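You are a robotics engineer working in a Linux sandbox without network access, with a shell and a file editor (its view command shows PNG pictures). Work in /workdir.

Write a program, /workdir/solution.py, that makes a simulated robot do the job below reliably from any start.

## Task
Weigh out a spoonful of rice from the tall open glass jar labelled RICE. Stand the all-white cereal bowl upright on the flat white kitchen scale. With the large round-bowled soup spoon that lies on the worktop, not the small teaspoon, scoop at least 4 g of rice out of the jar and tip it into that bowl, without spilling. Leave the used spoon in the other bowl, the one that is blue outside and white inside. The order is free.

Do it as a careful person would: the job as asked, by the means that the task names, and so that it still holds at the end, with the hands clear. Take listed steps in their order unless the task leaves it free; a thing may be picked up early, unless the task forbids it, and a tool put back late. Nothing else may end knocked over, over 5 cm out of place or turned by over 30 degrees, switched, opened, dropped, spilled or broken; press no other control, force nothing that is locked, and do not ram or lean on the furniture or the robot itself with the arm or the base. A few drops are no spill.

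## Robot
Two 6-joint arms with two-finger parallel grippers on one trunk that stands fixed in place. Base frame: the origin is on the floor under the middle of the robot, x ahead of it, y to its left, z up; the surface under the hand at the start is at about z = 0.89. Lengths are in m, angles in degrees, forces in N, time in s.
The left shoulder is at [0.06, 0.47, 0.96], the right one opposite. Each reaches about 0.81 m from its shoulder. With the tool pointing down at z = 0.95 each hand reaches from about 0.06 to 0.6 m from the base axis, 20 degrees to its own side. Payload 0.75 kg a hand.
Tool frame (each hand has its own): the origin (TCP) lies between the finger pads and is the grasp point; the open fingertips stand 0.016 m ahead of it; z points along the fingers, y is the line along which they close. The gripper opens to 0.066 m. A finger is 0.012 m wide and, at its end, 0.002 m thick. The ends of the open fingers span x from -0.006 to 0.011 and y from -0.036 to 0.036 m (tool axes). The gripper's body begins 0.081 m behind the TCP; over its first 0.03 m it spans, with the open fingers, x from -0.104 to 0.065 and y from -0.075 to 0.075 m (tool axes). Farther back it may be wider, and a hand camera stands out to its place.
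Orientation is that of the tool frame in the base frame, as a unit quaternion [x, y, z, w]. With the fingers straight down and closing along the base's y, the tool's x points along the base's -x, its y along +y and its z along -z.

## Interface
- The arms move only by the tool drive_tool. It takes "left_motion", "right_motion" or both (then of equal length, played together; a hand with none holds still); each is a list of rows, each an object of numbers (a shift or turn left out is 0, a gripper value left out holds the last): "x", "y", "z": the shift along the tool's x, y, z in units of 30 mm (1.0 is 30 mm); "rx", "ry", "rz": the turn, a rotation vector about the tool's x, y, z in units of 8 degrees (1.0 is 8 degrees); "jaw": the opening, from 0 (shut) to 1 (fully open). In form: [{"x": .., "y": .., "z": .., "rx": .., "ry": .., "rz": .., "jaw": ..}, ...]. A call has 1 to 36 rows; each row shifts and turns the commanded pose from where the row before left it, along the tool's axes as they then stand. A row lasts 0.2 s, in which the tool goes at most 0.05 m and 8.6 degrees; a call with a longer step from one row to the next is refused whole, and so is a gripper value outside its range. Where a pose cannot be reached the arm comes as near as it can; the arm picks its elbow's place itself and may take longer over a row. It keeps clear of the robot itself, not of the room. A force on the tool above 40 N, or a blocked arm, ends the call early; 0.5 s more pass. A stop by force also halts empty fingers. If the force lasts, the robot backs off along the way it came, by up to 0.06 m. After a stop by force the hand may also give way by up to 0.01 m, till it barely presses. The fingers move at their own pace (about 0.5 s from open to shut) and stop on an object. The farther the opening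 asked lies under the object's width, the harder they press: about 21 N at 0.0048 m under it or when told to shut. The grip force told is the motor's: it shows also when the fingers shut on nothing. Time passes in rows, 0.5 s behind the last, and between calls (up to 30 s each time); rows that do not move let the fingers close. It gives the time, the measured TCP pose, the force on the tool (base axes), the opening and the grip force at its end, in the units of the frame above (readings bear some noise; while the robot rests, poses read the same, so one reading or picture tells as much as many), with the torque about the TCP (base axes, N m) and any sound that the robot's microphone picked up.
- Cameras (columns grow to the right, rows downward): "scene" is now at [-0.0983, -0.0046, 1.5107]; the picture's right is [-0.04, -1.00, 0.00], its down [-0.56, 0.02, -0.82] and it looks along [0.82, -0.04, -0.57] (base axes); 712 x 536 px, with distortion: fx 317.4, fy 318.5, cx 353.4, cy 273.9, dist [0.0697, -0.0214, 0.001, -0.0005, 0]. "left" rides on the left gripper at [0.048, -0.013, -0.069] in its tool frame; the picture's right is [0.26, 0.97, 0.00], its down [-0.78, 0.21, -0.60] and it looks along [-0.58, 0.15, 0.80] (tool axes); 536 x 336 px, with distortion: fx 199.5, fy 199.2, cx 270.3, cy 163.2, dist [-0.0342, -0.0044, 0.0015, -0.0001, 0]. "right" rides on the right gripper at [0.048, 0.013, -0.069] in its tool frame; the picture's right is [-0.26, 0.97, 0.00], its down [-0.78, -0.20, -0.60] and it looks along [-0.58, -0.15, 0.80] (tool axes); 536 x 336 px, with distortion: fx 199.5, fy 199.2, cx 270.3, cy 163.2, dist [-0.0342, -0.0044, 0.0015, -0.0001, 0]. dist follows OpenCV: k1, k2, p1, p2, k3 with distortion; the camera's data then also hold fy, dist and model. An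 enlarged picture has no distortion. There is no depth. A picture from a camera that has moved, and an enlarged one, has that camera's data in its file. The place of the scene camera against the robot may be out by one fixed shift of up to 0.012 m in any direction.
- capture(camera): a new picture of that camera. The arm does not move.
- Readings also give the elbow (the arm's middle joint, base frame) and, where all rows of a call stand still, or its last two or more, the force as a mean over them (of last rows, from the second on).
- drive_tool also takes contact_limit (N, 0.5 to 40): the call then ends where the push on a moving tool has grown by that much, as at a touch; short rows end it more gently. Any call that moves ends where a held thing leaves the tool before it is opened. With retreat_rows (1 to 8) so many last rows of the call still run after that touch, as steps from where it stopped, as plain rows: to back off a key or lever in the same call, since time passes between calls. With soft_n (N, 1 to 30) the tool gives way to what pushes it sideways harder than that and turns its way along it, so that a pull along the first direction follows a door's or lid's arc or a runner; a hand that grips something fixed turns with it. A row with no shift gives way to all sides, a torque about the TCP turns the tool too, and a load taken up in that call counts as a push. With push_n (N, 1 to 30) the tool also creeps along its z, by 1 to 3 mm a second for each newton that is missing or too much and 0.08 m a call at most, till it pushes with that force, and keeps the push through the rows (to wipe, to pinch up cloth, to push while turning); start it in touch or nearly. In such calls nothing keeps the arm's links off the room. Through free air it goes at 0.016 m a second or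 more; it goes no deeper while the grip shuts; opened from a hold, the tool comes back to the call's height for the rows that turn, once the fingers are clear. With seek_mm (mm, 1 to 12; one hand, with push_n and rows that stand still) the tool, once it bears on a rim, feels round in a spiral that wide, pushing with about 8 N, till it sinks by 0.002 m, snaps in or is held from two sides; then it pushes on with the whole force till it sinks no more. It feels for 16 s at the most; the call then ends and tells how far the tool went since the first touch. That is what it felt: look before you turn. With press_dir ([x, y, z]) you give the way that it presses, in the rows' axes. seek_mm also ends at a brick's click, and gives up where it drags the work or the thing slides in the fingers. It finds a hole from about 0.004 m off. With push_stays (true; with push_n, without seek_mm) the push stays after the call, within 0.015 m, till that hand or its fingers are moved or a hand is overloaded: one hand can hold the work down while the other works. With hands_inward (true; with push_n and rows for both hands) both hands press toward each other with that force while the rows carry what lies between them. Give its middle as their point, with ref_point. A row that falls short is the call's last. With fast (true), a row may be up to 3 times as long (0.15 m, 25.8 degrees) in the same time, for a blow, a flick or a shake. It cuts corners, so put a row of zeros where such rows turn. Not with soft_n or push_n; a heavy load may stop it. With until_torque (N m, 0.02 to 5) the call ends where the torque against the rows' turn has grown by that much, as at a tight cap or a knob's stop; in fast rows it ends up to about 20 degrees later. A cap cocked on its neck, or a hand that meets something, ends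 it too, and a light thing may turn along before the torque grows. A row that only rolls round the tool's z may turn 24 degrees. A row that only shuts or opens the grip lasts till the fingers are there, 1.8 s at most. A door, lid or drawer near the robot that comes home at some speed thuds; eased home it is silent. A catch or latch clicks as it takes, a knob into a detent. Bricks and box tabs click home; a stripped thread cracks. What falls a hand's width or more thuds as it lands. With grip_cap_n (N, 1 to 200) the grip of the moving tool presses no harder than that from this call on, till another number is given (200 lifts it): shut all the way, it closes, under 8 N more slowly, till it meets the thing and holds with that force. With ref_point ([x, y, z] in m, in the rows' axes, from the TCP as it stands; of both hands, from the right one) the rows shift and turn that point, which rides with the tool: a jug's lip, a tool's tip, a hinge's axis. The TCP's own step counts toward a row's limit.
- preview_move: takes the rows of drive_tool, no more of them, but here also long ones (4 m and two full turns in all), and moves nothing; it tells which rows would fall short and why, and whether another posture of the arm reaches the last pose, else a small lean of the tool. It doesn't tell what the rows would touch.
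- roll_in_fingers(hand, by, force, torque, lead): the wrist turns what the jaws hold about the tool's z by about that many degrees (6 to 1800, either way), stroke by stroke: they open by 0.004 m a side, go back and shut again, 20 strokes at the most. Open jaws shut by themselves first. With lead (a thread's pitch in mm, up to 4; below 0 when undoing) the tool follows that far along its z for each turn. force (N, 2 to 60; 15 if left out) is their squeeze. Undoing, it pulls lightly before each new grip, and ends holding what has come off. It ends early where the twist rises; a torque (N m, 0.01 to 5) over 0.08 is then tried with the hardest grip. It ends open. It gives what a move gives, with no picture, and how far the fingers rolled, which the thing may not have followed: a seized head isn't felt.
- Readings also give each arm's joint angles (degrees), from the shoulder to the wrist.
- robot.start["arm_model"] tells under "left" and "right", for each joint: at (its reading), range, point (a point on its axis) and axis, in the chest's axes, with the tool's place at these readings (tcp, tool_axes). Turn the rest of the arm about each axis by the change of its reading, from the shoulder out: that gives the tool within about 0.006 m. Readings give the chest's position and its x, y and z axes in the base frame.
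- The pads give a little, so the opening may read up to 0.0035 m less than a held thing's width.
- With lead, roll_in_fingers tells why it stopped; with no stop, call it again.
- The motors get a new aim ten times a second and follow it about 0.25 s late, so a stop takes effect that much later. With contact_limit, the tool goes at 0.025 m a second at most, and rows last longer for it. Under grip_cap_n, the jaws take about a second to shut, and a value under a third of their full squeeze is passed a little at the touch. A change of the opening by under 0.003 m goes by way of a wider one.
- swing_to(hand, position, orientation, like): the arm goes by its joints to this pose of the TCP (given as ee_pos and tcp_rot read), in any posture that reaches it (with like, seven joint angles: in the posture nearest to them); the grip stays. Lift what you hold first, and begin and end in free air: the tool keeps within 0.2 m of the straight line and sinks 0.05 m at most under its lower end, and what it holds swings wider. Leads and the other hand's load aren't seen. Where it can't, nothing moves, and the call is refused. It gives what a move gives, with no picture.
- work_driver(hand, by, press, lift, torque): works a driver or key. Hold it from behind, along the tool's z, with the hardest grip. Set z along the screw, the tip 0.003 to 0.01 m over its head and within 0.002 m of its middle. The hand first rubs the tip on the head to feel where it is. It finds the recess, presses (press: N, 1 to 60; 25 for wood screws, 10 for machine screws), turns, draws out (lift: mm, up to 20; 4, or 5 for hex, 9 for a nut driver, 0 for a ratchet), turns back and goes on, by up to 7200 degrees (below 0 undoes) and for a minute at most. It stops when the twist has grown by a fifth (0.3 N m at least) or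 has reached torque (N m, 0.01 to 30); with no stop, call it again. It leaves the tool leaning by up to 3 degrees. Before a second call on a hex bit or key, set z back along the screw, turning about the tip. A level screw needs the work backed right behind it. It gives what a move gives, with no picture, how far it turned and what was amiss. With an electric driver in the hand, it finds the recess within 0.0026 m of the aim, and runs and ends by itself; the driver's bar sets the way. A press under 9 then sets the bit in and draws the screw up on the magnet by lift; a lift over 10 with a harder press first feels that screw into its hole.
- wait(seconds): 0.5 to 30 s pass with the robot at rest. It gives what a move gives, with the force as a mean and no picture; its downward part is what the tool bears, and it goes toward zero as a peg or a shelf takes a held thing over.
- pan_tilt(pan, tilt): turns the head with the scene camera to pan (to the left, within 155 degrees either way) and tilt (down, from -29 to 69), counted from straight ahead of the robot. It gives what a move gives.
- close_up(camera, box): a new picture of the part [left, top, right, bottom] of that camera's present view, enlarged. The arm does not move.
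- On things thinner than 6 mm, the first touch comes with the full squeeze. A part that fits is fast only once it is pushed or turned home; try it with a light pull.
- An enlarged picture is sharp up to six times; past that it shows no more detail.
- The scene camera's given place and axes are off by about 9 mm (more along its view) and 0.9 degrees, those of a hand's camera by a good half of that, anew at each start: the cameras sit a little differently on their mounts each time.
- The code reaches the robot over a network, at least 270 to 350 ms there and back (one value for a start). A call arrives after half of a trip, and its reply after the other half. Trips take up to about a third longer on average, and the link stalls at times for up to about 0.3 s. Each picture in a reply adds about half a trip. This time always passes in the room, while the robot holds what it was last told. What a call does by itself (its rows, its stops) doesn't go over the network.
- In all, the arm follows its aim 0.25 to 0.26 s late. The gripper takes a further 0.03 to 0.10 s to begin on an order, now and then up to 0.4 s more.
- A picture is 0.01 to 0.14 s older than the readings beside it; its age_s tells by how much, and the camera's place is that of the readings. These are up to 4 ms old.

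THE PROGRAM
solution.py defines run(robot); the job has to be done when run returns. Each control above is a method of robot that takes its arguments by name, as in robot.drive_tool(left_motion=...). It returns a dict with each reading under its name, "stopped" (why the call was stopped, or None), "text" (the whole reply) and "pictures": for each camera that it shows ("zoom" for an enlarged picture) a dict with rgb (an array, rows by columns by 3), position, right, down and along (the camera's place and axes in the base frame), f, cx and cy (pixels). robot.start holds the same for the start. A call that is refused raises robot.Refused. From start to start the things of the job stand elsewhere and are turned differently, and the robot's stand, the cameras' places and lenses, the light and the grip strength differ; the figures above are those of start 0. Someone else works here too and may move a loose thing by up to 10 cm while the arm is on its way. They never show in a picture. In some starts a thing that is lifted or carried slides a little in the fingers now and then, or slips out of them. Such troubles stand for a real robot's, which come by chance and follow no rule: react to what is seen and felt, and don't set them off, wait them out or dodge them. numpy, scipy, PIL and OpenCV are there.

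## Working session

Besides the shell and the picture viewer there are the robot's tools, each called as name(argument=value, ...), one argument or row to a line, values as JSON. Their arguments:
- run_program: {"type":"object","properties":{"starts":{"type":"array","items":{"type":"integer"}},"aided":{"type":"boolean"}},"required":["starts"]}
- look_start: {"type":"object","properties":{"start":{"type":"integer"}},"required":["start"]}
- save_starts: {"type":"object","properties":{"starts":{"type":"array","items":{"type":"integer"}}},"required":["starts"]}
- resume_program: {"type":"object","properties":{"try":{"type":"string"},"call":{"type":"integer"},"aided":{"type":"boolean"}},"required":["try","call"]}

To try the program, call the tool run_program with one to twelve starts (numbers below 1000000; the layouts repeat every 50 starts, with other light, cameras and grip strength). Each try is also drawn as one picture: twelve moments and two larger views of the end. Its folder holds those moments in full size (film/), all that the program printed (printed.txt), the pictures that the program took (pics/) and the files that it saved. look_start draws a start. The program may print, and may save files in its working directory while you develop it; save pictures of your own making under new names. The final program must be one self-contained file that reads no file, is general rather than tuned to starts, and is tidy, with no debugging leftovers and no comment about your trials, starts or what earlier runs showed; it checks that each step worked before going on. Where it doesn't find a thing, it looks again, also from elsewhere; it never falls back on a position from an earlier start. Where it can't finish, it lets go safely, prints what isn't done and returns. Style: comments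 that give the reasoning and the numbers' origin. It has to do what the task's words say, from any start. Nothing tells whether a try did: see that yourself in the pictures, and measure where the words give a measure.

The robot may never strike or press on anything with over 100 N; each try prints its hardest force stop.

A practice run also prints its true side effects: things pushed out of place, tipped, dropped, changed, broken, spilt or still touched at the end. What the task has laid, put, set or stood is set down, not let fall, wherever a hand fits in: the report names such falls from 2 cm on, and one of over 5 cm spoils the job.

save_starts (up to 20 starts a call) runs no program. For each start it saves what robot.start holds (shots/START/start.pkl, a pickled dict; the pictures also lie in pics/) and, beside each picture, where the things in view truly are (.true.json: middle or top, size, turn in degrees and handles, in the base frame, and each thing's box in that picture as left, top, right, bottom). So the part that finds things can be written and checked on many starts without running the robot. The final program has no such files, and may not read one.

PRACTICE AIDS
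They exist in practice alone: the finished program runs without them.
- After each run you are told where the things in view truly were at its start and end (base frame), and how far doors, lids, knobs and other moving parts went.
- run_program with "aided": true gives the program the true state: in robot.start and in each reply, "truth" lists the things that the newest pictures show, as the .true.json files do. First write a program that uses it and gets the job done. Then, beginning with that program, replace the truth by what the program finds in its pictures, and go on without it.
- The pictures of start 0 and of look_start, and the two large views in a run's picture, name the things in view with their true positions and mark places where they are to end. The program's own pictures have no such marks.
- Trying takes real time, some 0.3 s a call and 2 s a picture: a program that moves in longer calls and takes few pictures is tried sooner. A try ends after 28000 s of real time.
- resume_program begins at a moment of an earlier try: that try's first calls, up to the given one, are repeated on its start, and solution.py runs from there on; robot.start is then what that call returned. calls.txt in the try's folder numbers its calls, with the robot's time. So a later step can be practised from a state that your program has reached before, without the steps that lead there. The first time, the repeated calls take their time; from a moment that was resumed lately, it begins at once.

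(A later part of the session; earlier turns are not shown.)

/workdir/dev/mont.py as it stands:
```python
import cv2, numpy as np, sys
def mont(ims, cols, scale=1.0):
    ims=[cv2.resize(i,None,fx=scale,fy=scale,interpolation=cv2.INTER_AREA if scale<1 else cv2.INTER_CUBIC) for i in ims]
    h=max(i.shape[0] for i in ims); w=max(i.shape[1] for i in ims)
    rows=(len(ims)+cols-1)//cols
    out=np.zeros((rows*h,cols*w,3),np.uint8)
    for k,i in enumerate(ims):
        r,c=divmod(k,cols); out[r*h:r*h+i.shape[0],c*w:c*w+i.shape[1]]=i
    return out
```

View /workdir/out/a.png

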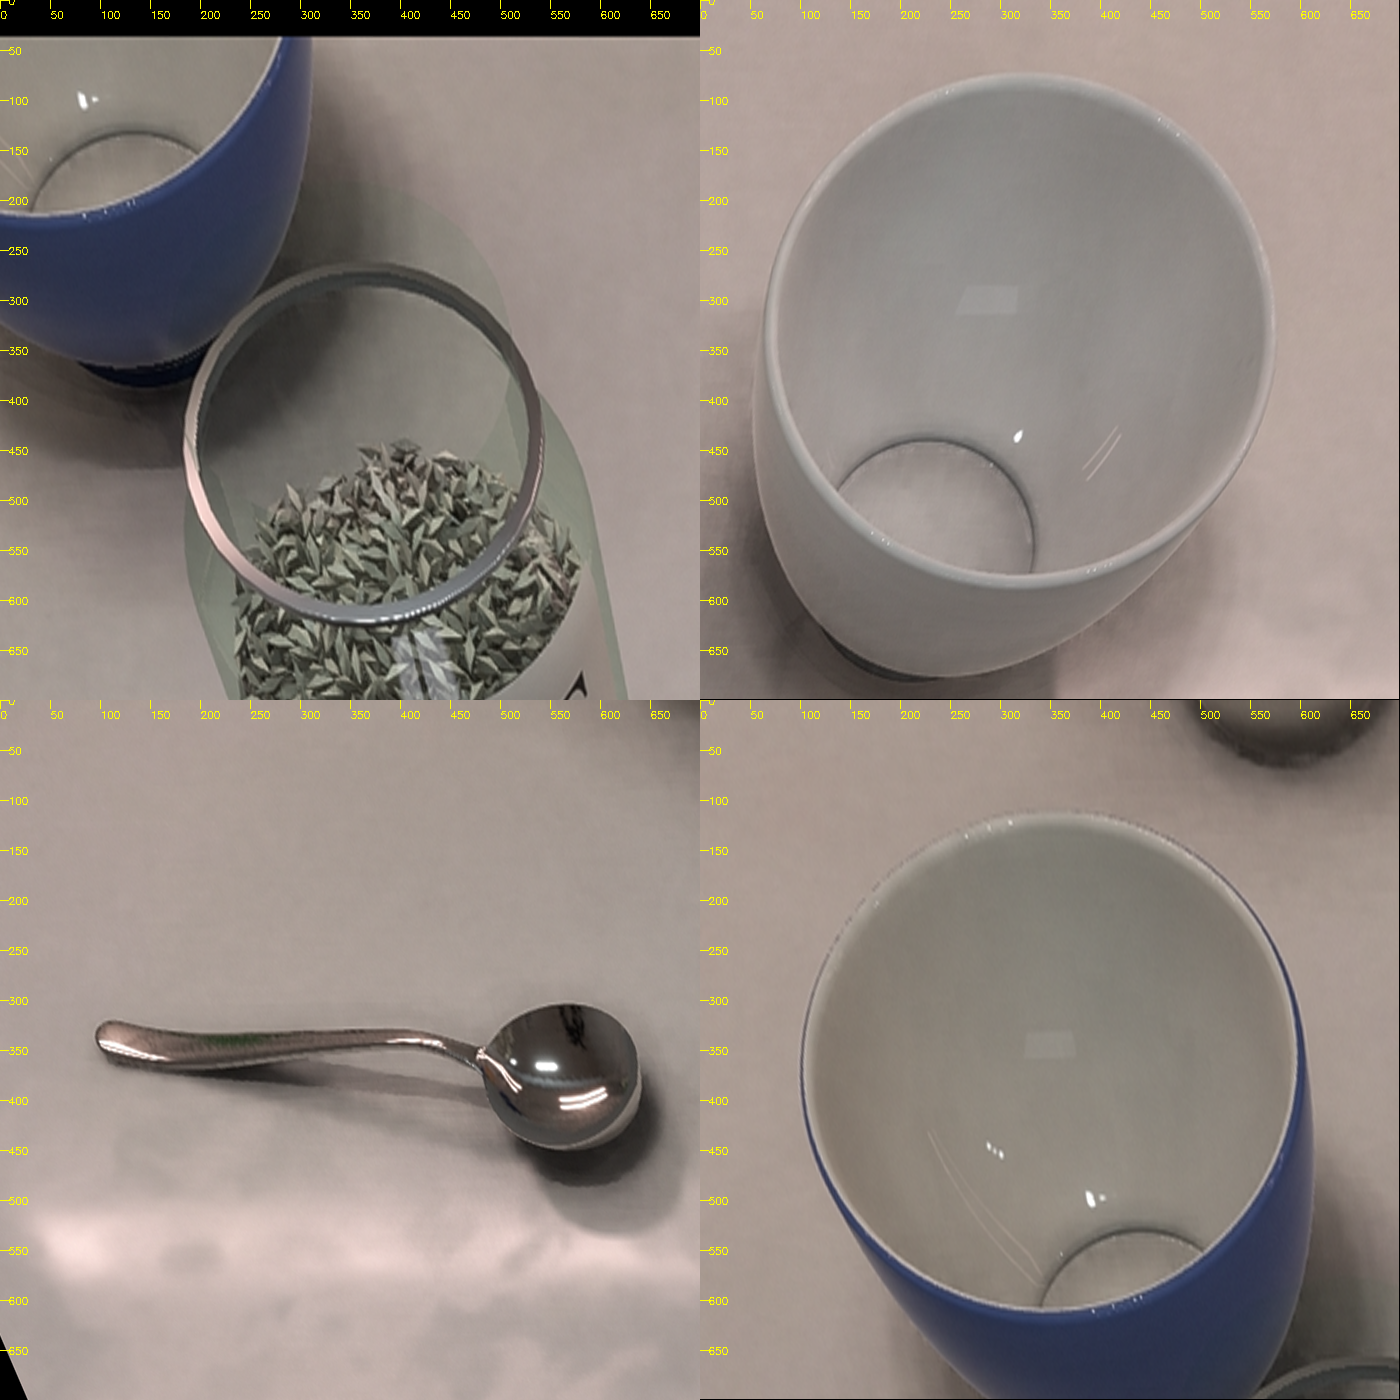

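```bash
cd /workdir; cat > solution.py <<'EOF'
import numpy as np, cv2, pickle, os, sys, time
from scipy.spatial.transform import Rotation as Rot
np.set_printoptions(precision=4,suppress=True,linewidth=200)
def show(tag,r,h='left'):
    R=Rot.from_quat(r[h+'_tcp_rot'])
    e=(R*Rot.from_quat([0,1,0,0]).inv()).as_rotvec(degrees=True)
    print(tag,r['t'],np.array(r[h+'_ee_pos']),e.round(1),r[h+'_ft_force'],r[h+'_ft_torque'],r[h+'_joint angles'],r[h+'_finger_gap'],r['stopped'],list(r['pictures']))
def run(robot):
    t0=time.time()
    r = robot.swing_to(hand='right', position=[0.25, -0.62, 1.2], orientation=[0,1,0,0])
    r = robot.swing_to(hand='left', position=[0.40, 0.35, 1.1], orientation=[0,1,0,0]); show('swing',r)
    for i in range(2):
        r = robot.drive_tool(left_motion=[{}]); show('zero',r)
    print(r['text'])
    for i in range(4):
        r = robot.drive_tool(left_motion=[{'z':-0.1}]); show('up3',r)
    for i in range(6):
        r = robot.drive_tool(left_motion=[{'z':0.1}]); show('down3',r)
    for i in range(4):
        r = robot.drive_tool(left_motion=[{'y':0.1}]); show('y+3',r)
    for i in range(5):
        r = robot.drive_tool(left_motion=[{'y':-0.1}]); show('y-3',r)
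    for i in range(4):
        r = robot.drive_tool(left_motion=[{'x':0.1}]); show('x-3',r)
    for i in range(5):
        r = robot.drive_tool(left_motion=[{'x':-0.1}]); show('x+3',r)
    r=robot.wait(seconds=2); show('wait',r)
    r=robot.preview_move(left_motion=[{'z':-1}]); print(r['text'])
    r=robot.preview_move(left_motion=[{'x':-30}]); print(r['text'])
    r = robot.drive_tool(left_motion=[{'jaw':0},{},{}]); show('shut',r)
    print(time.time()-t0)
EOF
```

```text
(no output)
```

run_program(
  starts=[1],
  aided=true,
)

```text
start 1: the program ran to its end; ended at 42 s after 36 calls; force stops 0; side effects: none; picture: runs/006_start1/film.png
truly, at the start (base frame, m): cereal bowl middle [0.494, -0.277, 0.921], turned -108.0 degrees; kitchen scale pan top [0.478, -0.02, 0.908], turned -90.0 degrees; soup spoon middle [0.498, 0.373, 0.899], turned -100.0 degrees; rice jar middle [0.442, 0.142, 0.969], turned -65.0 degrees; cereal bowl middle [0.659, 0.248, 0.921], turned 43.0 degrees; kitchen scale tare button middle [0.374, -0.075, 0.909], slid to -0.0 (shut 0.0, open 0.002); kitchen scale middle [0.46, -0.02, 0.899], turned -90.0 degrees
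truly, at the end (base frame, m): cereal bowl middle [0.494, -0.277, 0.921], turned -108.0 degrees; kitchen scale pan top [0.478, -0.02, 0.908], turned -90.0 degrees; soup spoon middle [0.498, 0.373, 0.899], turned -100.0 degrees; rice jar middle [0.442, 0.142, 0.969], turned -65.0 degrees; cereal bowl middle [0.659, 0.248, 0.921], turned 43.0 degrees; cutlery drawer middle [0.601, 0.378, 0.75], slid to 0.0 (shut 0.0, open 0.42); kitchen scale middle [0.46, -0.02, 0.899], turned -90.0 degrees; over-door hook middle [0.377, -0.778, 0.826], turned -90.0 degrees; mug middle [0.71, 0.602, 0.937], turned -90.0 degrees; tea towel loop middle [0.372, -0.778, 0.797], turned -90.0 degrees
truly, parts that move: kitchen scale tare button slides from 0 (shut) to 2 (open) mm: -0 at the start, -0 to -0 on the way, -0 at the end; cutlery drawer slides from 0 (shut) to 420 (open) mm: 0 at the start, 0 to 0 on the way, 0 at the end
5] [17.9, 1.5, 0.0, 83.7, 0.0, 96.5, 17.8] 0.0662 None []
y-3 22.2 [0.4027 0.3587 1.0838] [ 0.6  1.6 -0.1] [11.4, -2.5, 3.8] [0.03, 0.25, -0.06] [18.0, 1.5, 0.0, 83.7, 0.0, 96.5, 17.8] 0.0662 None []
y-3 23.3 [0.4017 0.3562 1.0837] [ 0.6  1.6 -0.1] [4.2, -0.4, -1.4] [0.03, 0.11, -0.04] [18.5, 1.5, 0.0, 83.8, 0.0, 96.5, 18.3] 0.0662 None []
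y-3 24.3 [0.401  0.3537 1.0838] [0.6 1.6 0. ] [1.9, -0.5, -1.5] [0.08, 0.32, -0.04] [18.9, 1.4, 0.0, 83.7, 0.0, 96.5, 18.8] 0.0662 None []
y-3 25.4 [0.4001 0.3514 1.0841] [ 0.6  1.5 -0.1] [0.4, 1.4, -2.9] [0.08, 0.22, -0.05] [19.2, 1.4, 0.0, 83.7, 0.0, 96.5, 19.1] 0.0662 None []
y-3 26.5 [0.399  0.3484 1.0844] [ 0.6  1.4 -0.1] [-8.1, 3.6, -7.5] [0.02, 0.05, -0.04] [19.8, 1.4, 0.0, 83.7, 0.0, 96.5, 19.6] 0.0662 None []
x-3 27.5 [0.399  0.3471 1.0848] [ 0.5  1.4 -0.1] [9.3, -2.4, 5.5] [0.1, 0.33, -0.03] [19.9, 1.4, 0.0, 83.6, 0.0, 96.5, 19.8] 0.0662 None []
x-3 28.6 [0.3974 0.3467 1.0831] [ 0.6  1.6 -0.1] [16.5, -5.3, 9.0] [0.13, 0.33, -0.03] [20.1, 1.3, 0.0, 84.1, 0.0, 96.4, 19.9] 0.0662 None []
x-3 29.7 [0.3946 0.3465 1.0837] [ 0.6  1.6 -0.1] [16.4, -5.6, 7.6] [0.16, 0.36, 0.01] [20.3, 0.8, 0.0, 84.6, 0.0, 96.3, 20.1] 0.0662 None []
x-3 30.7 [0.3916 0.3467 1.0829] [ 0.6  1.6 -0.1] [16.3, -5.8, 8.7] [0.1, 0.35, -0.03] [20.4, 0.3, 0.0, 85.4, 0.0, 96.2, 20.3] 0.0662 None []
x+3 31.7 [0.3915 0.3466 1.0829] [ 0.6  1.6 -0.1] [7.8, -1.7, 2.1] [0.09, 0.33, 0.0] [20.4, 0.2, 0.0, 85.4, 0.0, 96.1, 20.3] 0.0662 None []
x+3 32.8 [0.3924 0.347  1.084 ] [0.6 1.4 0. ] [-8.8, 2.2, -10.1] [-0.05, -0.15, 0.03] [20.4, 0.2, 0.0, 85.2, 0.0, 96.1, 20.3] 0.0662 None []
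x+3 33.9 [0.3946 0.3472 1.0872] [0.3 0.8 0. ] [-13.0, 4.4, -10.5] [-0.11, -0.22, 0.05] [20.2, 0.2, 0.0, 84.6, 0.0, 96.1, 20.2] 0.0662 None []
x+3 34.9 [0.3971 0.3466 1.0878] [0.3 0.6 0. ] [-14.7, 5.0, -10.1] [-0.1, -0.26, 0.04] [20.1, 0.6, 0.0, 83.9, 0.0, 96.1, 20.1] 0.0662 None []
x+3 36.0 [0.4006 0.3462 1.0888] [0.2 0.6 0. ] [-14.8, 4.6, -10.8] [-0.15, -0.36, 0.0] [20.0, 1.3, 0.0, 83.0, 0.0, 96.4, 19.9] 0.0662 None []
wait 38.8 [0.4014 0.3467 1.0894] [0.2 0.5 0. ] [-12.1, 2.9, -7.5] [-0.09, -0.23, 0.02] [19.9, 1.3, 0.0, 82.8, 0.0, 96.4, 19.8] 0.0662 None []
every row is in reach
left hand would fall short: row 1 (row 1: the arm is stretched; short by 0.753 m and 0.0 degrees; no clear posture reaches the last pose from here)
shut 41.3 [0.4018 0.3465 1.0895] [0.1 0.8 0.1] [-9.5, 2.4, -6.9] [0.04, -0.31, 0.04] [19.8, 1.6, 0.0, 82.5, 0.2, 96.7, 19.8] 0.0 None []
63.550949811935425
```

```bash
cd /workdir; head -42 runs/006_start1/printed.txt | cut -c1-200; ls runs/006_start1/pics | wc -l
```

```text
swing 4.7 [0.4034 0.347  1.0891] [0.6 1.7 0. ] [16.2, -6.7, 8.5] [0.04, 0.33, 0.03] [19.7, 2.5, 0.0, 81.4, 0.0, 97.9, 19.7] 0.0662 None []
zero 5.7 [0.4033 0.3475 1.0885] [0.6 1.7 0. ] [16.3, -7.0, 7.6] [0.14, 0.33, 0.03] [19.6, 2.5, 0.0, 81.6, 0.0, 97.8, 19.6] 0.0662 None []
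zero 6.7 [0.4031 0.3476 1.0884] [0.6 1.7 0. ] [14.4, -5.9, 7.2] [0.1, 0.32, 0.05] [19.6, 2.4, 0.0, 81.6, 0.0, 97.8, 19.6] 0.0662 None []
t: 6.7
left_ee_pos: [0.4031, 0.3476, 1.0884]
left_tcp_rot: [0.0, 1.0, 0.005, -0.015]
left_ft_force: [14.4, -5.9, 7.2]
left_mean force: [15.44, -5.98, 8.13]
left_ft_torque: [0.1, 0.32, 0.05]
left_finger_gap: 0.0662
left_finger_force: 0.0
left_joint angles: [19.6, 2.4, 0.0, 81.6, 0.0, 97.8, 19.6]
left_elbow: [0.1272, 0.4466, 1.2576]
right_ee_pos: [0.2547, -0.6228, 1.1937]
right_tcp_rot: [0.0, 1.0, 0.009, -0.01]
right_ft_force: [8.5, -6.0, 8.5]
right_mean force: [8.54, -5.93, 9.4]
right_ft_torque: [0.15, 0.15, -0.01]
right_finger_gap: 0.0662
right_finger_force: 0.1
right_joint angles: [-38.2, -14.7, 0.0, 79.4, 0.1, 116.8, -38.2]
right_elbow: [0.0458, -0.4606, 1.2624]
left joints allow a turn about the tool's z of: [190.0, -150.0]
chest position: [-0.0002, -0.0002, 0.9599]
chest axes: [[1.0, 0.0, 0.0], [0.0, 1.0, 0.0], [0.0, 0.0, 1.0]]
head pan, tilt: [-2.6, 41.1]
up3 7.7 [0.4028 0.3478 1.0885] [0.7 1.8 0. ] [5.7, -3.2, -3.5] [-0.14, -0.32, 0.04] [19.6, 2.4, 0.0, 81.7, 0.0, 97.9, 19.6] 0.0662 None []
up3 8.8 [0.4016 0.3484 1.0906] [0.7 1.9 0. ] [-2.5, -0.2, -10.3] [-0.13, -0.36, 0.06] [19.6, 2.4, 0.0, 81.3, 0.0, 98.5, 19.6] 0.0662 None []
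up3 9.9 [0.4014 0.3486 1.0939] [0.7 1.9 0. ] [-2.8, 0.5, -9.9] [-0.14, -0.33, 0.0] [19.6, 2.4, 0.0, 80.7, 0.0, 99.1, 19.6] 0.0662 None []
up3 10.9 [0.4011 0.3486 1.0973] [0.7 1.8 0. ] [-4.5, 1.4, -10.3] [-0.15, -0.32, 0.01] [19.6, 2.4, 0.0, 80.0, 0.0, 99.7, 19.6] 0.0662 None []
down3 11.9 [0.4015 0.3485 1.0976] [0.6 1.7 0. ] [12.2, -5.2, 7.4] [0.09, 0.38, 0.03] [19.6, 2.3, 0.0, 80.0, 0.0, 99.6, 19.6] 0.0662 None []
down3 12.9 [0.4029 0.3478 1.097 ] [0.5 1.3 0. ] [13.7, -5.8, 9.8] [0.11, 0.36, 0.01] [19.6, 2.3, 0.0, 80.1, 0.0, 99.0, 19.6] 0.0662 None []
down3 13.9 [0.4035 0.3474 1.0942] [0.5 1.3 0. ] [14.1, -4.7, 10.0] [0.12, 0.37, 0.03] [19.6, 2.3, 0.0, 80.7, 0.0, 98.4, 19.6] 0.0662 None []
down3 15.0 [0.403  0.3479 1.0899] [0.6 1.5 0. ] [15.4, -5.8, 8.5] [0.11, 0.36, 0.04] [19.6, 2.3, 0.0, 81.5, 0.0, 97.8, 19.6] 0.0662 None []
down3 16.0 [0.4034 0.3479 1.0875] [0.5 1.4 0. ] [13.9, -5.4, 9.7] [0.11, 0.33, 0.0] [19.6, 2.3, 0.0, 82.1, 0.0, 97.3, 19.6] 0.0662 None []
down3 17.0 [0.4032 0.348  1.0843] [0.6 1.5 0. ] [15.1, -6.2, 7.9] [0.13, 0.34, -0.01] [19.6, 2.2, 0.0, 82.7, 0.0, 96.7, 19.6] 0.0662 None []
y+3 18.1 [0.4035 0.35   1.0834] [0.6 1.6 0. ] [16.6, -7.0, 8.9] [0.11, 0.35, 0.03] [19.3, 2.2, 0.0, 82.9, 0.0, 96.6, 19.3] 0.0662 None []
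y+3 19.1 [0.4034 0.3534 1.0834] [0.6 1.6 0.1] [17.0, -6.8, 8.1] [0.11, 0.32, 0.04] [18.8, 2.0, 0.0, 83.2, 0.0, 96.6, 18.8] 0.0662 None []
y+3 20.1 [0.4033 0.356  1.0833] [0.6 1.6 0. ] [16.4, -6.4, 9.0] [0.09, 0.37, 0.09] [18.4, 1.8, 0.0, 83.4, 0.0, 96.5, 18.3] 0.0662 None []
y+3 21.2 [0.4031 0.3596 1.0837] [0.5 1.6 0. ] [16.3, -6.3, 9.0] [0.12, 0.32, 0.05] [17.9, 1.5, 0.0, 83.7, 0.0, 96.5, 17.8] 0.0662 None []
y-3 22.2 [0.4027 0.3587 1.0838] [ 0.6  1.6 -0.1] [11.4, -2.5, 3.8] [0.03, 0.25, -0.06] [18.0, 1.5, 0.0, 83.7, 0.0, 96.5, 17.8] 0.0662 None []
y-3 23.3 [0.4017 0.3562 1.0837] [ 0.6  1.6 -0.1] [4.2, -0.4, -1.4] [0.03, 0.11, -0.04] [18.5, 1.5, 0.0, 83.8, 0.0, 96.5, 18.3] 0.0662 None []
6
```

```bash
cd /workdir; cat > dev/mo.py <<'EOF'
import numpy as np, cv2, pickle
from scipy.spatial.transform import Rotation as Rot
np.set_printoptions(precision=4,suppress=True,linewidth=200)
def rot(axis,deg):
    if isinstance(axis,str): axis=np.eye(3)['xyz'.index(axis)]
    return Rot.from_rotvec(np.asarray(axis,float)*deg,degrees=True).as_matrix()
def pose(p,R=np.eye(3)):
    T=np.eye(4); T[:3,:3]=R; T[:3,3]=p; return T
inv=np.linalg.inv
def rv(R): return Rot.from_matrix(R[:3,:3]).as_rotvec(degrees=True)
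DOWN=np.diag([-1.,1,-1])
def ik(side,T,flip=False):
    s=-1 if side=='left' else 1
    w=T[:3,3]-0.2*T[:3,2]-np.array([0.06,-s*0.47,0.96])
    az=np.degrees(np.arctan2(w[1],w[0])); d=np.linalg.norm(w)
    a,b=0.3059,0.3
    if d>a+b: return None
    up=np.degrees(np.arctan2(np.hypot(w[0],w[1]),w[2])-np.arccos((a*a+d*d-b*b)/(2*a*d)))
    bend=180-np.degrees(np.arccos((a*a+b*b-d*d)/(2*a*b)))
    q2=up-11.31; q4=bend+11.31
    M=(rot('z',az)@rot('y',q2+q4)).T@T[:3,:3]
    r,p,t=Rot.from_matrix(M).as_euler('ZYZ',degrees=True)
    if flip: r,p,t=(r+360)%360-180,-p,(t+360)%360-180
    return np.array([s*az,q2,0,q4,s*r,p,s*t])
def proj(p,X):
    d=np.atleast_2d(X)-p['position']
    x,y=(d@p['right'])/(d@p['along']),(d@p['down'])/(d@p['along'])
    if 'dist' in p:
        k1,k2,p1,p2,k3=p['dist']; r2=x*x+y*y; g=1+k1*r2+k2*r2**2+k3*r2**3
        x,y=x*g+2*p1*x*y+p2*(r2+2*x*x), y*g+p1*(r2+2*y*y)+2*p2*x*y
    return np.c_[p['cx']+p['f']*x,p['cy']+p.get('fy',p['f'])*y]
class Bot:
    def __init__(s,robot):
        s.robot=robot; s.r=robot.start; s.log=[]
        s.aim={h:s.at(h) for h in ('left','right')}
        s.views={}
    def call(s,name,tag='',**kw):
        s.r=getattr(s.robot,name)(**kw) if True else None
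        r=s.r
        if 'left_ee_pos' in r: s.last=r
        s.log.append(dict(name=name,tag=tag,kw=kw,aim={h:T.copy() for h,T in s.aim.items()},r={k:v for k,v in r.items() if k!='pictures'}))
        return r
    def at(s,h):
        r=getattr(s,'last',s.r)
        return pose(r[h+'_ee_pos'],Rot.from_quat(r[h+'_tcp_rot']).as_matrix())
    def swing(s,h,T,like=None):
        q=ik(h,T) if like is None else like
        s.aim[h]=T.copy()
        return s.call('swing_to',hand=h,position=T[:3,3].tolist(),orientation=Rot.from_matrix(T[:3,:3]).as_quat().tolist(),like=q.tolist())
    def rows(s,h,Ts,jaw=None,**kw):
        out=[];A=s.aim[h]
        for B in Ts:
            D=inv(A)@B; A=B
            row=dict(zip(('x','y','z','rx','ry','rz'),map(float,np.r_[D[:3,3]/0.03,rv(D)/8])))
            if jaw is not None: row['jaw']=jaw
            out.append(row)
        for i in range(0,len(out),36):
            s.aim[h]=Ts[min(i+35,len(Ts)-1)].copy()
            r=s.call('drive_tool',**{h+'_motion':out[i:i+36]},**kw)
            if r['stopped']: print('STOP',r['stopped']); break
        return r
    def move(s,h,B,v=0.12,w=35,ref=np.eye(4),**kw):
        A=s.aim[h]@ref; B=B@ref
        d=B[:3,3]-A[:3,3]; a=rv(A[:3,:3].T@B[:3,:3])
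        n=max(1,int(np.ceil(max(np.linalg.norm(d)/v,np.linalg.norm(a)/w)/0.2)))
        return s.rows(h,[pose(A[:3,3]+d*k/n,A[:3,:3]@rot(a,k/n))@inv(ref) for k in range(1,n+1)],**kw)
    def settle(s,h,B,tol=0.002,n=3,ref=np.eye(4)):
        for i in range(n):
            M=s.at(h)@ref; G=B@ref; e=G[:3,3]-M[:3,3]; a=rv(G[:3,:3]@M[:3,:3].T)
            if np.linalg.norm(e)<tol and np.linalg.norm(a)<1: break
            A=s.aim[h]@ref
            s.move(h,pose(A[:3,3]+e,rot(a,1)@A[:3,:3])@inv(ref),v=0.03,ref=ref)
    def goto(s,h,B,ref=np.eye(4),n=2,**kw):
        A=s.aim[h]@ref; M=s.at(h)@ref; G=B@ref
        C=pose(G[:3,3]+A[:3,3]-M[:3,3],A[:3,:3]@M[:3,:3].T@G[:3,:3])@inv(ref)
        r=s.move(h,C,ref=ref,**kw); s.settle(h,B,ref=ref,n=n); return r
    def jaw(s,h,j,n=3,**kw): return s.rows(h,[s.aim[h]]*n,jaw=j,**kw)
    def cap(s,c,tag=''):
        p=s.call('capture',tag,camera=c)['pictures'][c]; s.views[c]=p; return p
    def zoom(s,c,X,half,tag=''):
        p=s.views[c]; u,v=proj(p,X)[0]; H,W=p['rgb'].shape[:2]
        w=max(half*p['f']/((X-p['position'])@p['along']),W/12); h=w*H/W
        box=[int(np.clip(t,0,m)) for t,m in ((u-w,W),(v-h,H),(u+w,W),(v+h,H))]
        return s.call('close_up',tag,camera=c,box=box)['pictures']['zoom']
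    def truth(s,name):
        for t in s.r.get('truth',[]):
            if t['name']==name: return t
    def dump(s): pickle.dump(s.log,open('log.pkl','wb'))
def look_pose(side,eye,target,up=(0,0,1)):
    sg=1 if side=='left' else -1
    C=np.array([[.26*sg,.97,0],[-.78,.21*sg,-.6],[-.58,.15*sg,.8]]).T
    C=Rot.from_matrix(C).as_matrix()
    eye=np.array(eye,float); a=np.array(target)-eye; a/=np.linalg.norm(a)
    # tool y level
    best=None
    d=np.array(up)-a*(a@up); d/=np.linalg.norm(d)
    R=np.c_[np.cross(d,a),d,a]@C.T
    return pose(eye-R@np.array([.048,-.013*sg,-.069]),R)
EOF
cat > solution.py <<'EOF'
import sys; sys.path.insert(0,'/workdir/dev')
from mo import *
def run(robot):
    b=Bot(robot)
    try: go(b)
    finally: b.dump()
def go(b):
    b.swing('right',pose([.25,-.55,1.2],DOWN))
    b.call('pan_tilt',pan=10,tilt=45); b.cap('scene')
    sp=b.truth('soup spoon'); jar=np.array(b.truth('rice jar')['centre']); jar[2]=1.048
    yaw=sp['yaw']; c=np.array(sp['centre']); c[2]=0.89
    S=pose(c,rot('z',yaw))          # spoon frame on the table
    tau=30
    Rg=rot('y',-tau)@DOWN
    G=pose(np.array([-0.033,0,0.001])-Rg@np.array([0.008,0,0.016]),Rg)
    print('ik',ik('left',S@G))
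    b.swing('left',pose([0,0,0.16])@S@G); print(b.r['left_joint angles'])
    b.goto('left',pose([0,0,0.06])@S@G,jaw=0.6,n=0); b.cap('left')
    b.goto('left',pose([0,0,0.02])@S@G); b.cap('left')
    r=b.move('left',pose([0,0,-0.035])@b.aim['left'],v=0.012,contact_limit=6)
    print(r['text']); print('rel',(b.at('left')[:3,3]-(S@G)[:3,3]))
    b.aim['left']=b.at('left')
    b.cap('left'); b.zoom('scene',c,0.1)
    r=b.jaw('left',0); print(r['left_finger_gap'],r['left_finger_force'],r['left_ee_pos'],r['left_ft_force']); b.cap('left')
    print(b.truth('soup spoon'))
    H=inv(b.at('left'))@S@pose([0.065,0,0.014])   # spoon bowl in tool
    b.move('left',pose([0,0,0.03])@b.aim['left'],v=0.05); b.cap('left'); print(b.truth('soup spoon'))
    b.move('left',pose([0,0,0.2])@b.aim['left'])
    b.swing('left',pose(jar+[0,0,0.07],rot('z',-45))@inv(H))
    b.swing('right',look_pose('right',jar+[0.0,-0.25,0.1],jar)); b.cap('right')
    for az,pit in ((-45,0),(-45,20),(-45,40),(-45,60),(-45,75),(-45,60),(-45,40),(-45,20),(-45,0),(0,0),(0,30),(0,60)):
        B=pose(jar+[0,0,0.05],rot('z',az)@rot('y',pit))
        b.goto('left',B@inv(H),ref=H,n=1)
        b.zoom('scene',jar+[0,0,.04],0.1,'hold')
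        t=b.truth('soup spoon'); M=b.at('left')@H
        print(az,pit,'err',M[:3,3]-B[:3,3],'aim-at',(b.aim['left']@H)[:3,3]-M[:3,3],t['centre'],t['handles'],t['yaw'],t['tilt'],t['foot_top_z'],'pred',(M@[-0.065,0,-0.005,1])[:3],b.last['left_joint angles'])
        if az==-45 and pit in (0,60): b.zoom('right',jar+[0,0,.04],0.12); b.cap('left')
EOF
```

```text
(no output)
```

run_program(
  starts=[1],
  aided=true,
)

```text
start 1: the program ran to its end; ended at 70 s after 64 calls; force stops 1, the hardest at 40 N; side effects: rice jar tipped; spilled 68 ml or g; rice jar was pushed out of place; cutlery tray soup spoon8 is still touched; something was spilt; picture: runs/007_start1/film.png
truly, at the start (base frame, m): cereal bowl middle [0.494, -0.277, 0.921], turned -108.0 degrees; kitchen scale pan top [0.478, -0.02, 0.908], turned -90.0 degrees; soup spoon middle [0.498, 0.373, 0.899], turned -100.0 degrees; rice jar middle [0.442, 0.142, 0.969], turned -65.0 degrees; cereal bowl middle [0.659, 0.248, 0.921], turned 43.0 degrees; kitchen scale tare button middle [0.374, -0.075, 0.909], slid to -0.0 (shut 0.0, open 0.002); kitchen scale middle [0.46, -0.02, 0.899], turned -90.0 degrees
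truly, at the end (base frame, m): cereal bowl middle [0.494, -0.277, 0.921], turned -108.0 degrees; kitchen scale pan top [0.478, -0.02, 0.908], turned -90.0 degrees; soup spoon middle [0.532, -0.008, 0.985], turned -3.0 degrees; rice jar middle [0.607, 0.005, 0.943], turned -137.0 degrees; cereal bowl middle [0.659, 0.248, 0.921], turned 43.0 degrees; kitchen scale middle [0.46, -0.02, 0.899], turned -90.0 degrees; kitchen scale tare button middle [0.374, -0.075, 0.909], slid to -0.0 (shut 0.0, open 0.002); sesame pinch pot middle [0.86, 0.21, 0.913], turned -90.0 degrees; wooden spatula middle [0.845, -0.145, 1.285], turned -38.0 degrees; wide turner middle [0.846, -0.094, 1.32], turned -38.0 degrees; narrow turner middle [0.844, -0.049, 1.327], turned -38.0 degrees; serving spoon middle [0.846, -0.001, 1.323], turned -38.0 degrees; ladle middle [0.843, 0.036, 1.326], turned -38.0 degrees
truly, parts that move: kitchen scale tare button slides from 0 (shut) to 2 (open) mm: -0 at the start, -0 to -0 on the way, -0 at the end; cutlery drawer slides from 0 (shut) to 420 (open) mm: 0 at the start, 0 to 0 on the way, 0 at the end; cloth drawer slides from 0 (shut) to 420 (open) mm: 0 at the start, 0 to 0 on the way, 0 at the end
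4.0, 63.5, -7.2]
-45 20 err [-0.0006  0.0004  0.0002] aim-at [ 0.0004 -0.0009  0.0086] [0.401, 0.181, 1.125] [[0.384, 0.197, 1.131]] -43.0 19 [1.088, 1.162] pred [0.3971 0.1868 1.1158] [39.4, 5.9, 0.0, 67.2, 1.1, 96.6, -4.7]
-45 40 err [-0.0002 -0.0001  0.0007] aim-at [ 0.0002 -0.0001  0.0073] [0.406, 0.173, 1.137] [[0.389, 0.187, 1.149]] -41.0 32 [1.082, 1.193] pred [0.4016 0.1818 1.1309] [40.4, 26.0, 0.0, 31.9, -0.6, 125.6, -4.3]
-45 60 err [-0.0002 -0.0006 -0.0015] aim-at [0.0006 0.0009 0.0081] [0.406, 0.173, 1.135] [[0.39, 0.187, 1.147]] -41.0 32 [1.079, 1.191] pred [0.4017 0.1814 1.1288] [40.4, 26.0, 0.0, 32.3, -0.6, 125.4, -4.3]
-45 75 err [-0.0008 -0.0007 -0.0024] aim-at [0.0021 0.0023 0.0127] [0.406, 0.173, 1.134] [[0.389, 0.187, 1.146]] -41.0 32 [1.078, 1.19] pred [0.4012 0.1812 1.1281] [40.5, 26.0, 0.0, 32.5, -0.6, 125.4, -4.3]
-45 60 err [-0.0009 -0.0007 -0.0028] aim-at [0.0039 0.0037 0.0182] [0.406, 0.172, 1.134] [[0.389, 0.187, 1.146]] -41.0 32 [1.078, 1.19] pred [0.4012 0.1812 1.1278] [40.5, 26.0, 0.0, 32.5, -0.6, 125.4, -4.3]
-45 40 err [-0.002   0.0006 -0.0068] aim-at [0.0069 0.0035 0.0291] [0.405, 0.173, 1.131] [[0.388, 0.187, 1.143]] -41.0 33 [1.074, 1.188] pred [0.4004 0.1821 1.1245] [40.5, 26.0, 0.0, 33.2, -0.6, 125.5, -4.3]
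-45 20 err [ 0.0093 -0.0079 -0.0421] aim-at [-0.003   0.0127  0.0944] [0.41, 0.172, 1.082] [[0.393, 0.188, 1.088]] -43.0 19 [1.045, 1.119] pred [0.4066 0.1783 1.073 ] [39.6, 6.1, 0.0, 75.4, 0.9, 87.7, -4.6]
-45 0 err [ 0.0721 -0.0735 -0.1129] aim-at [-0.1054  0.1141  0.2774] [0.455, 0.115, 1.014] [[0.445, 0.127, 0.995]] -51.0 49 [0.939, 1.089] pred [0.4681 0.1144 0.9799] [39.9, 10.7, 0.0, 94.0, 3.9, 44.8, -6.5]
STOP stopped in row 2 (left hand): the force on the tool passed its limit at 40 N (the readings are from after the stop) (hand on the other arm); the commanded pose is now the measured one
0 0 err [ 0.165  -0.1419 -0.1521] aim-at [-0.4013  0.3702  0.5504] [0.527, -0.003, 0.977] [[0.511, 0.0, 0.959]] -8.0 46 [0.905, 1.048] pred [0.5424 0.0068 0.9403] [52.2, 48.3, 0.0, 39.4, -22.1, 70.0, 50.5]
0 30 err [ 0.1737 -0.1501 -0.1457] aim-at [-0.7486  0.6704  0.8419] [0.536, -0.01, 0.985] [[0.519, -0.008, 0.967]] -5.0 46 [0.914, 1.056] pred [ 0.5509 -0.0026  0.9482] [51.8, 59.7, 0.0, 15.1, -19.8, 82.7, 46.5]
0 60 err [ 0.1699 -0.1459 -0.1464] aim-at [-1.0921  0.9665  1.1338] [0.532, -0.008, 0.985] [[0.515, -0.007, 0.967]] -3.0 46 [0.914, 1.055] pred [ 0.5469 -0.0003  0.9481] [52.1, 60.0, 0.0, 14.3, -20.0, 84.3, 48.1]
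```

```bash
cd /workdir; head -32 runs/007_start1/printed.txt | cut -c1-260; cat > dev/pics.py <<'EOF'
import sys,glob; sys.path.insert(0,'/workdir/dev')
from mont import *
run=glob.glob(f'/workdir/runs/{int(sys.argv[1]):03d}_*')[0]
fs=[f for f in sorted(glob.glob(run+'/pics/*.png')) if '/000_' not in f]
sel=eval('fs['+sys.argv[2]+']') if ':' in sys.argv[2] else [f for f in fs if int(f.split('/')[-1].split('_')[0]) in eval(sys.argv[2])]
cols=int(sys.argv[3]) if len(sys.argv)>3 else 3
W=int(sys.argv[4]) if len(sys.argv)>4 else 480
ims=[]
for f in sel:
    im=cv2.imread(f); k=W/im.shape[1]; im=cv2.resize(im,None,fx=k,fy=k,interpolation=cv2.INTER_AREA if k<1 else cv2.INTER_CUBIC)
    cv2.putText(im,f.split('/')[-1][:-4],(4,14),0,.5,(0,255,255),1); ims.append(im)
cv2.imwrite('/workdir/out/a.png',mont(ims,cols)); print(len(fs),[f.split('/')[-1][:-4] for f in sel])
EOF
python3 dev/pics.py 7 1:13
```

```text
ik [  -4.3434   26.4923    0.       87.0107   29.8661   76.5982 -114.0311]
[-4.2, 21.5, 0.0, 64.2, 29.2, 101.3, -100.0]
STOP stopped in row 9 (left hand): the force on the tool changed by as much as was asked; the commanded pose now lies on the row's line, as far along as the tool got
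t: 14.4
left_ee_pos: [0.5024, 0.4078, 0.9151]
left_tcp_rot: [0.736, 0.624, -0.203, 0.168]
left_ft_force: [-9.1, -0.3, -3.1]
left_ft_torque: [-0.02, -0.31, 0.21]
left_finger_gap: 0.04
left_finger_force: 0.1
left_joint angles: [-4.6, 26.0, 0.0, 86.7, 30.1, 77.6, -113.4]
left_elbow: [0.2459, 0.4842, 1.2033]
right_ee_pos: [0.2534, -0.5509, 1.1955]
right_tcp_rot: [0.001, 1.0, 0.003, -0.01]
right_ft_force: [1.9, -0.5, 3.7]
right_ft_torque: [0.2, 0.22, 0.02]
right_finger_gap: 0.0662
right_finger_force: 0.1
right_joint angles: [-22.7, -21.5, 0.0, 85.0, 0.0, 117.8, -22.6]
right_elbow: [0.0102, -0.4491, 1.261]
left joints allow a turn about the tool's z of: [60.0, -280.0]
chest position: [-0.0002, -0.0002, 0.9599]
chest axes: [[1.0, 0.0, 0.0], [0.0, 1.0, 0.0], [0.0, 0.0, 1.0]]
head pan, tilt: [10.1, 45.0]
stopped in row 9 (left hand): the force on the tool changed by as much as was asked; the commanded pose now lies on the row's line, as far along as the tool got
rel [-0.0015  0.0012  0.0062]
0.0081 32.9 [0.5024, 0.4078, 0.9152] [2.2, 1.0, 0.6]
{'name': 'soup spoon', 'centre': [0.493, 0.374, 0.899], 'size': [0.177, 0.045, 0.018], 'yaw': -100.0, 'tilt': 7, 'foot_top_z': [0.887, 0.912], 'handles': [[0.497, 0.398, 0.899]]}
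{'name': 'soup spoon', 'centre': [0.491, 0.373, 0.918], 'size': [0.177, 0.045, 0.018], 'yaw': -100.0, 'tilt': 6, 'foot_top_z': [0.906, 0.929], 'handles': [[0.495, 0.398, 0.917]]}
-45 0 err [-0.     -0.0003 -0.0002] aim-at [-0.0032  0.002   0.0161] [0.396, 0.183, 1.104] [[0.379, 0.2, 1.102]] -45.0 12 [1.084, 1.123] pred [0.396  0.1876 1.0934] [38.1, -10.3, 0.0, 97.1, 4.0, 63.5, -7.2]
-45 20 err [-0.0006  0.0004  0.0002] aim-at [ 0.0004 -0.0009  0.0086] [0.401, 0.181, 1.125] [[0.384, 0.197, 1.131]] -43.0 19 [1.088, 1.162] pred [0.3971 0.1868 1.1158] [39.4, 5.9, 0.0, 67.2, 1.1, 96.6, -4.7]
-45 40 err [-0.0002 -0.0001  0.0007] aim-at [ 0.0002 -0.0001  0.0073] [0.406, 0.173, 1.137] [[0.389, 0.187, 1.149]] -41.0 32 [1.082, 1.193] pred [0.4016 0.1818 1.1309] [40.4, 26.0, 0.0, 31.9, -0.6, 125.6, -4.3]
28 ['007_left', '009_left', '011_left', '013_zoom', '015_left', '017_left', '022_right', '025_zoom', '026_zoom', '027_left', '030_zoom', '034_zoom']
```

View /workdir/out/a.png

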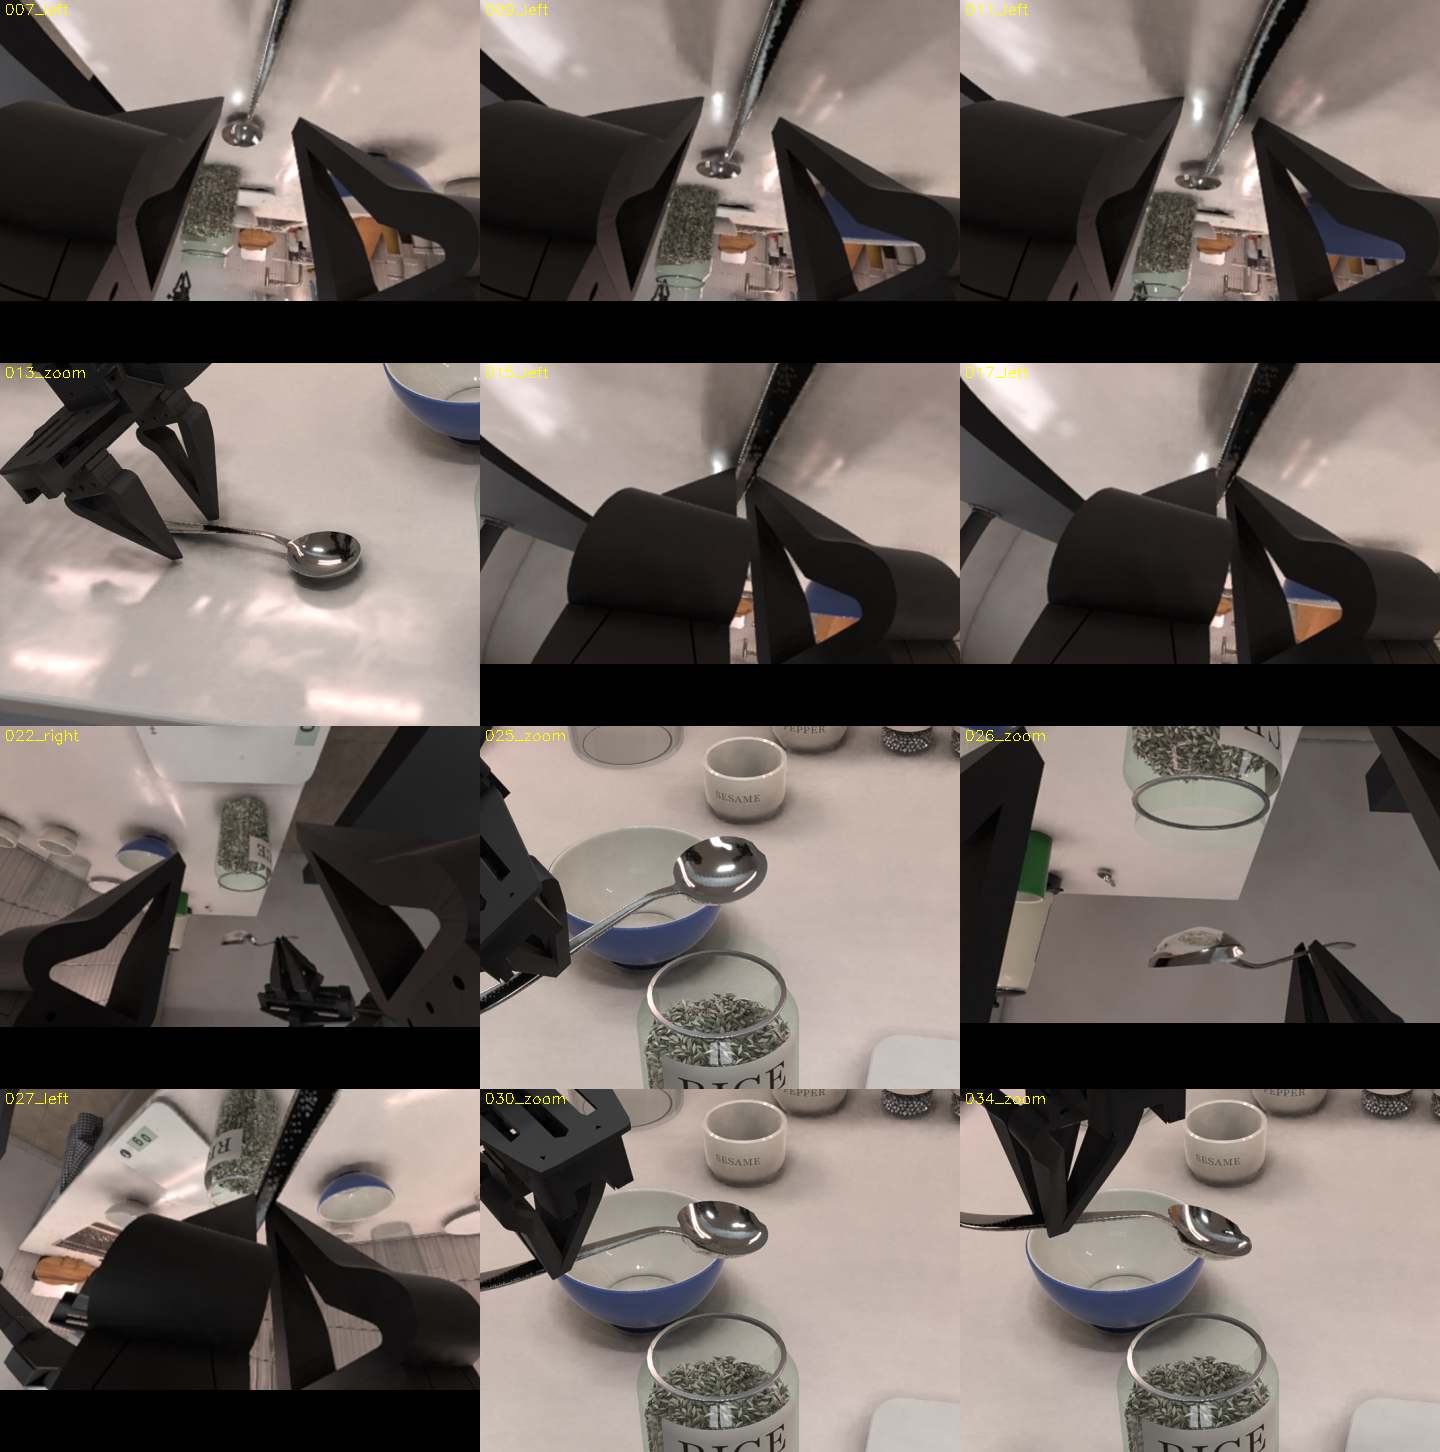

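```bash
cd /workdir; python3 - <<'EOF'
s=open('dev/mo.py').read()
s=s.replace("""        out=[];A=s.aim[h]
        for B in Ts:
""","""        out=[];A=s.aim[h]
        for B in Ts:
            q=ik(h,B)
            if q is None or q[5]>125: raise RuntimeError(f'out of reach {q} {B[:3,3]}')
""")
s=s.replace("""            A=s.aim[h]@ref
            s.move(h,pose(A[:3,3]+e""","""            A=s.aim[h]@ref
            if np.linalg.norm(A[:3,3]-M[:3,3])>0.03: raise RuntimeError('not following')
            s.move(h,pose(A[:3,3]+e""")
s=s.replace("def dump(s): pickle.dump(s.log,open('log.pkl','wb'))","def dump(s): pickle.dump(s.log,open('log.pkl','wb'))\n    def path(s,h,Bs,ref,v=0.03,w=15,**kw):\n        A=s.aim[h]@ref; M=s.at(h)@ref; dp=A[:3,3]-M[:3,3]; dR=A[:3,:3]@M[:3,:3].T; Ts=[]\n        for B in Bs:\n            B=pose(B[:3,3]+dp,dR@B[:3,:3]); d=B[:3,3]-A[:3,3]; a=rv(A[:3,:3].T@B[:3,:3])\n            n=max(1,int(np.ceil(max(np.linalg.norm(d)/v,np.linalg.norm(a)/w)/0.2)))\n            Ts+=[pose(A[:3,3]+d*k/n,A[:3,:3]@rot(a,k/n))@inv(ref) for k in range(1,n+1)]; A=B\n        return s.rows(h,Ts,**kw)")
open('dev/mo.py','w').write(s)
EOF
cat > solution.py <<'EOF'
import sys; sys.path.insert(0,'/workdir/dev')
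from mo import *
def run(robot):
    b=Bot(robot)
    try: go(b)
    finally: b.dump()
def azi(v): return np.degrees(np.arctan2(v[1],v[0]))
def go(b):
    b.swing('left',pose([.25,.55,1.2],DOWN))
    b.call('pan_tilt',pan=5,tilt=45); b.cap('scene')
    sp=b.truth('soup spoon'); jar=np.array(b.truth('rice jar')['centre']); jar[2]=1.048
    W=np.array([t['centre'] for t in b.r['truth'] if t['name']=='cereal bowl' and t['centre'][1]<-0.1][0]); W[2]=0.952
    pan=np.array(b.truth('kitchen scale pan')['top'])
    sh=np.array([.06,-.47,0])
    Gb=pose([-0.060,0,-0.008],rot('y',-18)@rot('z',90)@DOWN)
    A=pose(W,rot('z',azi(W-sh))); B=pose(pan+[0,0,0.062],rot('z',azi(pan-sh)))
    print(ik('right',A@Gb),ik('right',B@Gb))
    b.swing('right',A@Gb@pose([0,0,-0.1])); b.cap('right')
    b.goto('right',A@Gb@pose([0,0,-0.04]),jaw=0.7,n=1); b.cap('right')
    b.goto('right',A@Gb,v=0.05,n=1); b.cap('right')
    r=b.jaw('right',0); print(r['right_finger_gap'],r['right_finger_force'],r['right_ft_force']); b.cap('right'); b.zoom('scene',W,0.1)
    b.move('right',pose([0,0,0.07])@b.aim['right'],v=0.06); b.zoom('scene',W+[0,0,.05],0.1); print(b.r['truth'][0], b.at('right')[:3,3])
    b.goto('right',pose([0,0,0.03])@B@Gb,n=1); b.zoom('scene',pan+[0,0,.05],0.12); print(b.r['truth'][0])
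    r=b.move('right',pose([0,0,-0.045])@b.aim['right'],v=0.012,contact_limit=5); print(b.at('right')[:3,3]-(B@Gb)[:3,3],b.r['truth'][0])
    b.aim['right']=b.at('right')
    b.jaw('right',0.5); b.move('right',b.aim['right']@pose([0,0,-0.08]),v=0.06)
    b.swing('right',look_pose('right',jar+[0.0,-0.33,0.17],jar)); b.jaw('right',1,n=1); b.cap('right'); b.zoom('scene',pan,0.12)
    yaw=sp['yaw']; c=np.array(sp['centre']); c[2]=0.89
    S=pose(c,rot('z',yaw))          # spoon frame on the table
    tau=42
    Rg=rot('y',-tau)@DOWN
    G=pose(np.array([-0.035,0,0.001])-Rg@np.array([0.008,0,0.016]),Rg)
    print('ik',ik('left',S@G))
    b.swing('left',pose([0,0,0.16])@S@G)
    b.goto('left',pose([0,0,0.02])@S@G,jaw=0.5); b.cap('left')
    r=b.move('left',pose([0,0,-0.035])@b.aim['left'],v=0.012,contact_limit=6)
    print('rel',(b.at('left')[:3,3]-(S@G)[:3,3]))
    b.aim['left']=b.at('left')
    b.cap('left'); b.zoom('scene',c,0.15)
    r=b.jaw('left',0); print(r['left_finger_gap'],r['left_finger_force'],r['left_ee_pos'],r['left_ft_force'])
    print(b.truth('soup spoon'))
    H=inv(b.at('left'))@S@pose([0.065,0,0.015])   # spoon bowl in tool
    b.move('left',pose([0,0,0.03])@b.aim['left'],v=0.05); print(b.truth('soup spoon'))
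    b.move('left',pose([0,0,0.2])@b.aim['left'])
    az=azi(jar-[.06,.47,0])
    b.swing('left',pose(jar+[0,0,0.09],rot('z',0))@inv(H))
    for az,pit in ((0,0),(0,40),(az,0),(az,20),(az,40)):
        B=pose(jar+[0,0,0.04],rot('z',az)@rot('y',pit))
        b.goto('left',B@inv(H),ref=H,n=1)
        b.zoom('scene',jar+[0,0,.04],0.1,'hold');b.zoom('right',jar+[0,0,.04],0.12)
        t=b.truth('soup spoon'); M=b.at('left')@H
        print(az,pit,'err',M[:3,3]-B[:3,3],'aim-at',(b.aim['left']@H)[:3,3]-M[:3,3],t['centre'],t['handles'],t['yaw'],t['tilt'],t['foot_top_z'],'pred',(M@[-0.065,0,-0.006,1])[:3],b.last['left_joint angles'])
    pickle.dump(dict(aim=b.aim,H=H,jar=jar,pan=pan,views={k:{a:(x if a!='rgb' else x) for a,x in v.items()} for k,v in b.views.items()}),open('state.pkl','wb'))
EOF
```

```text
(no output)
```

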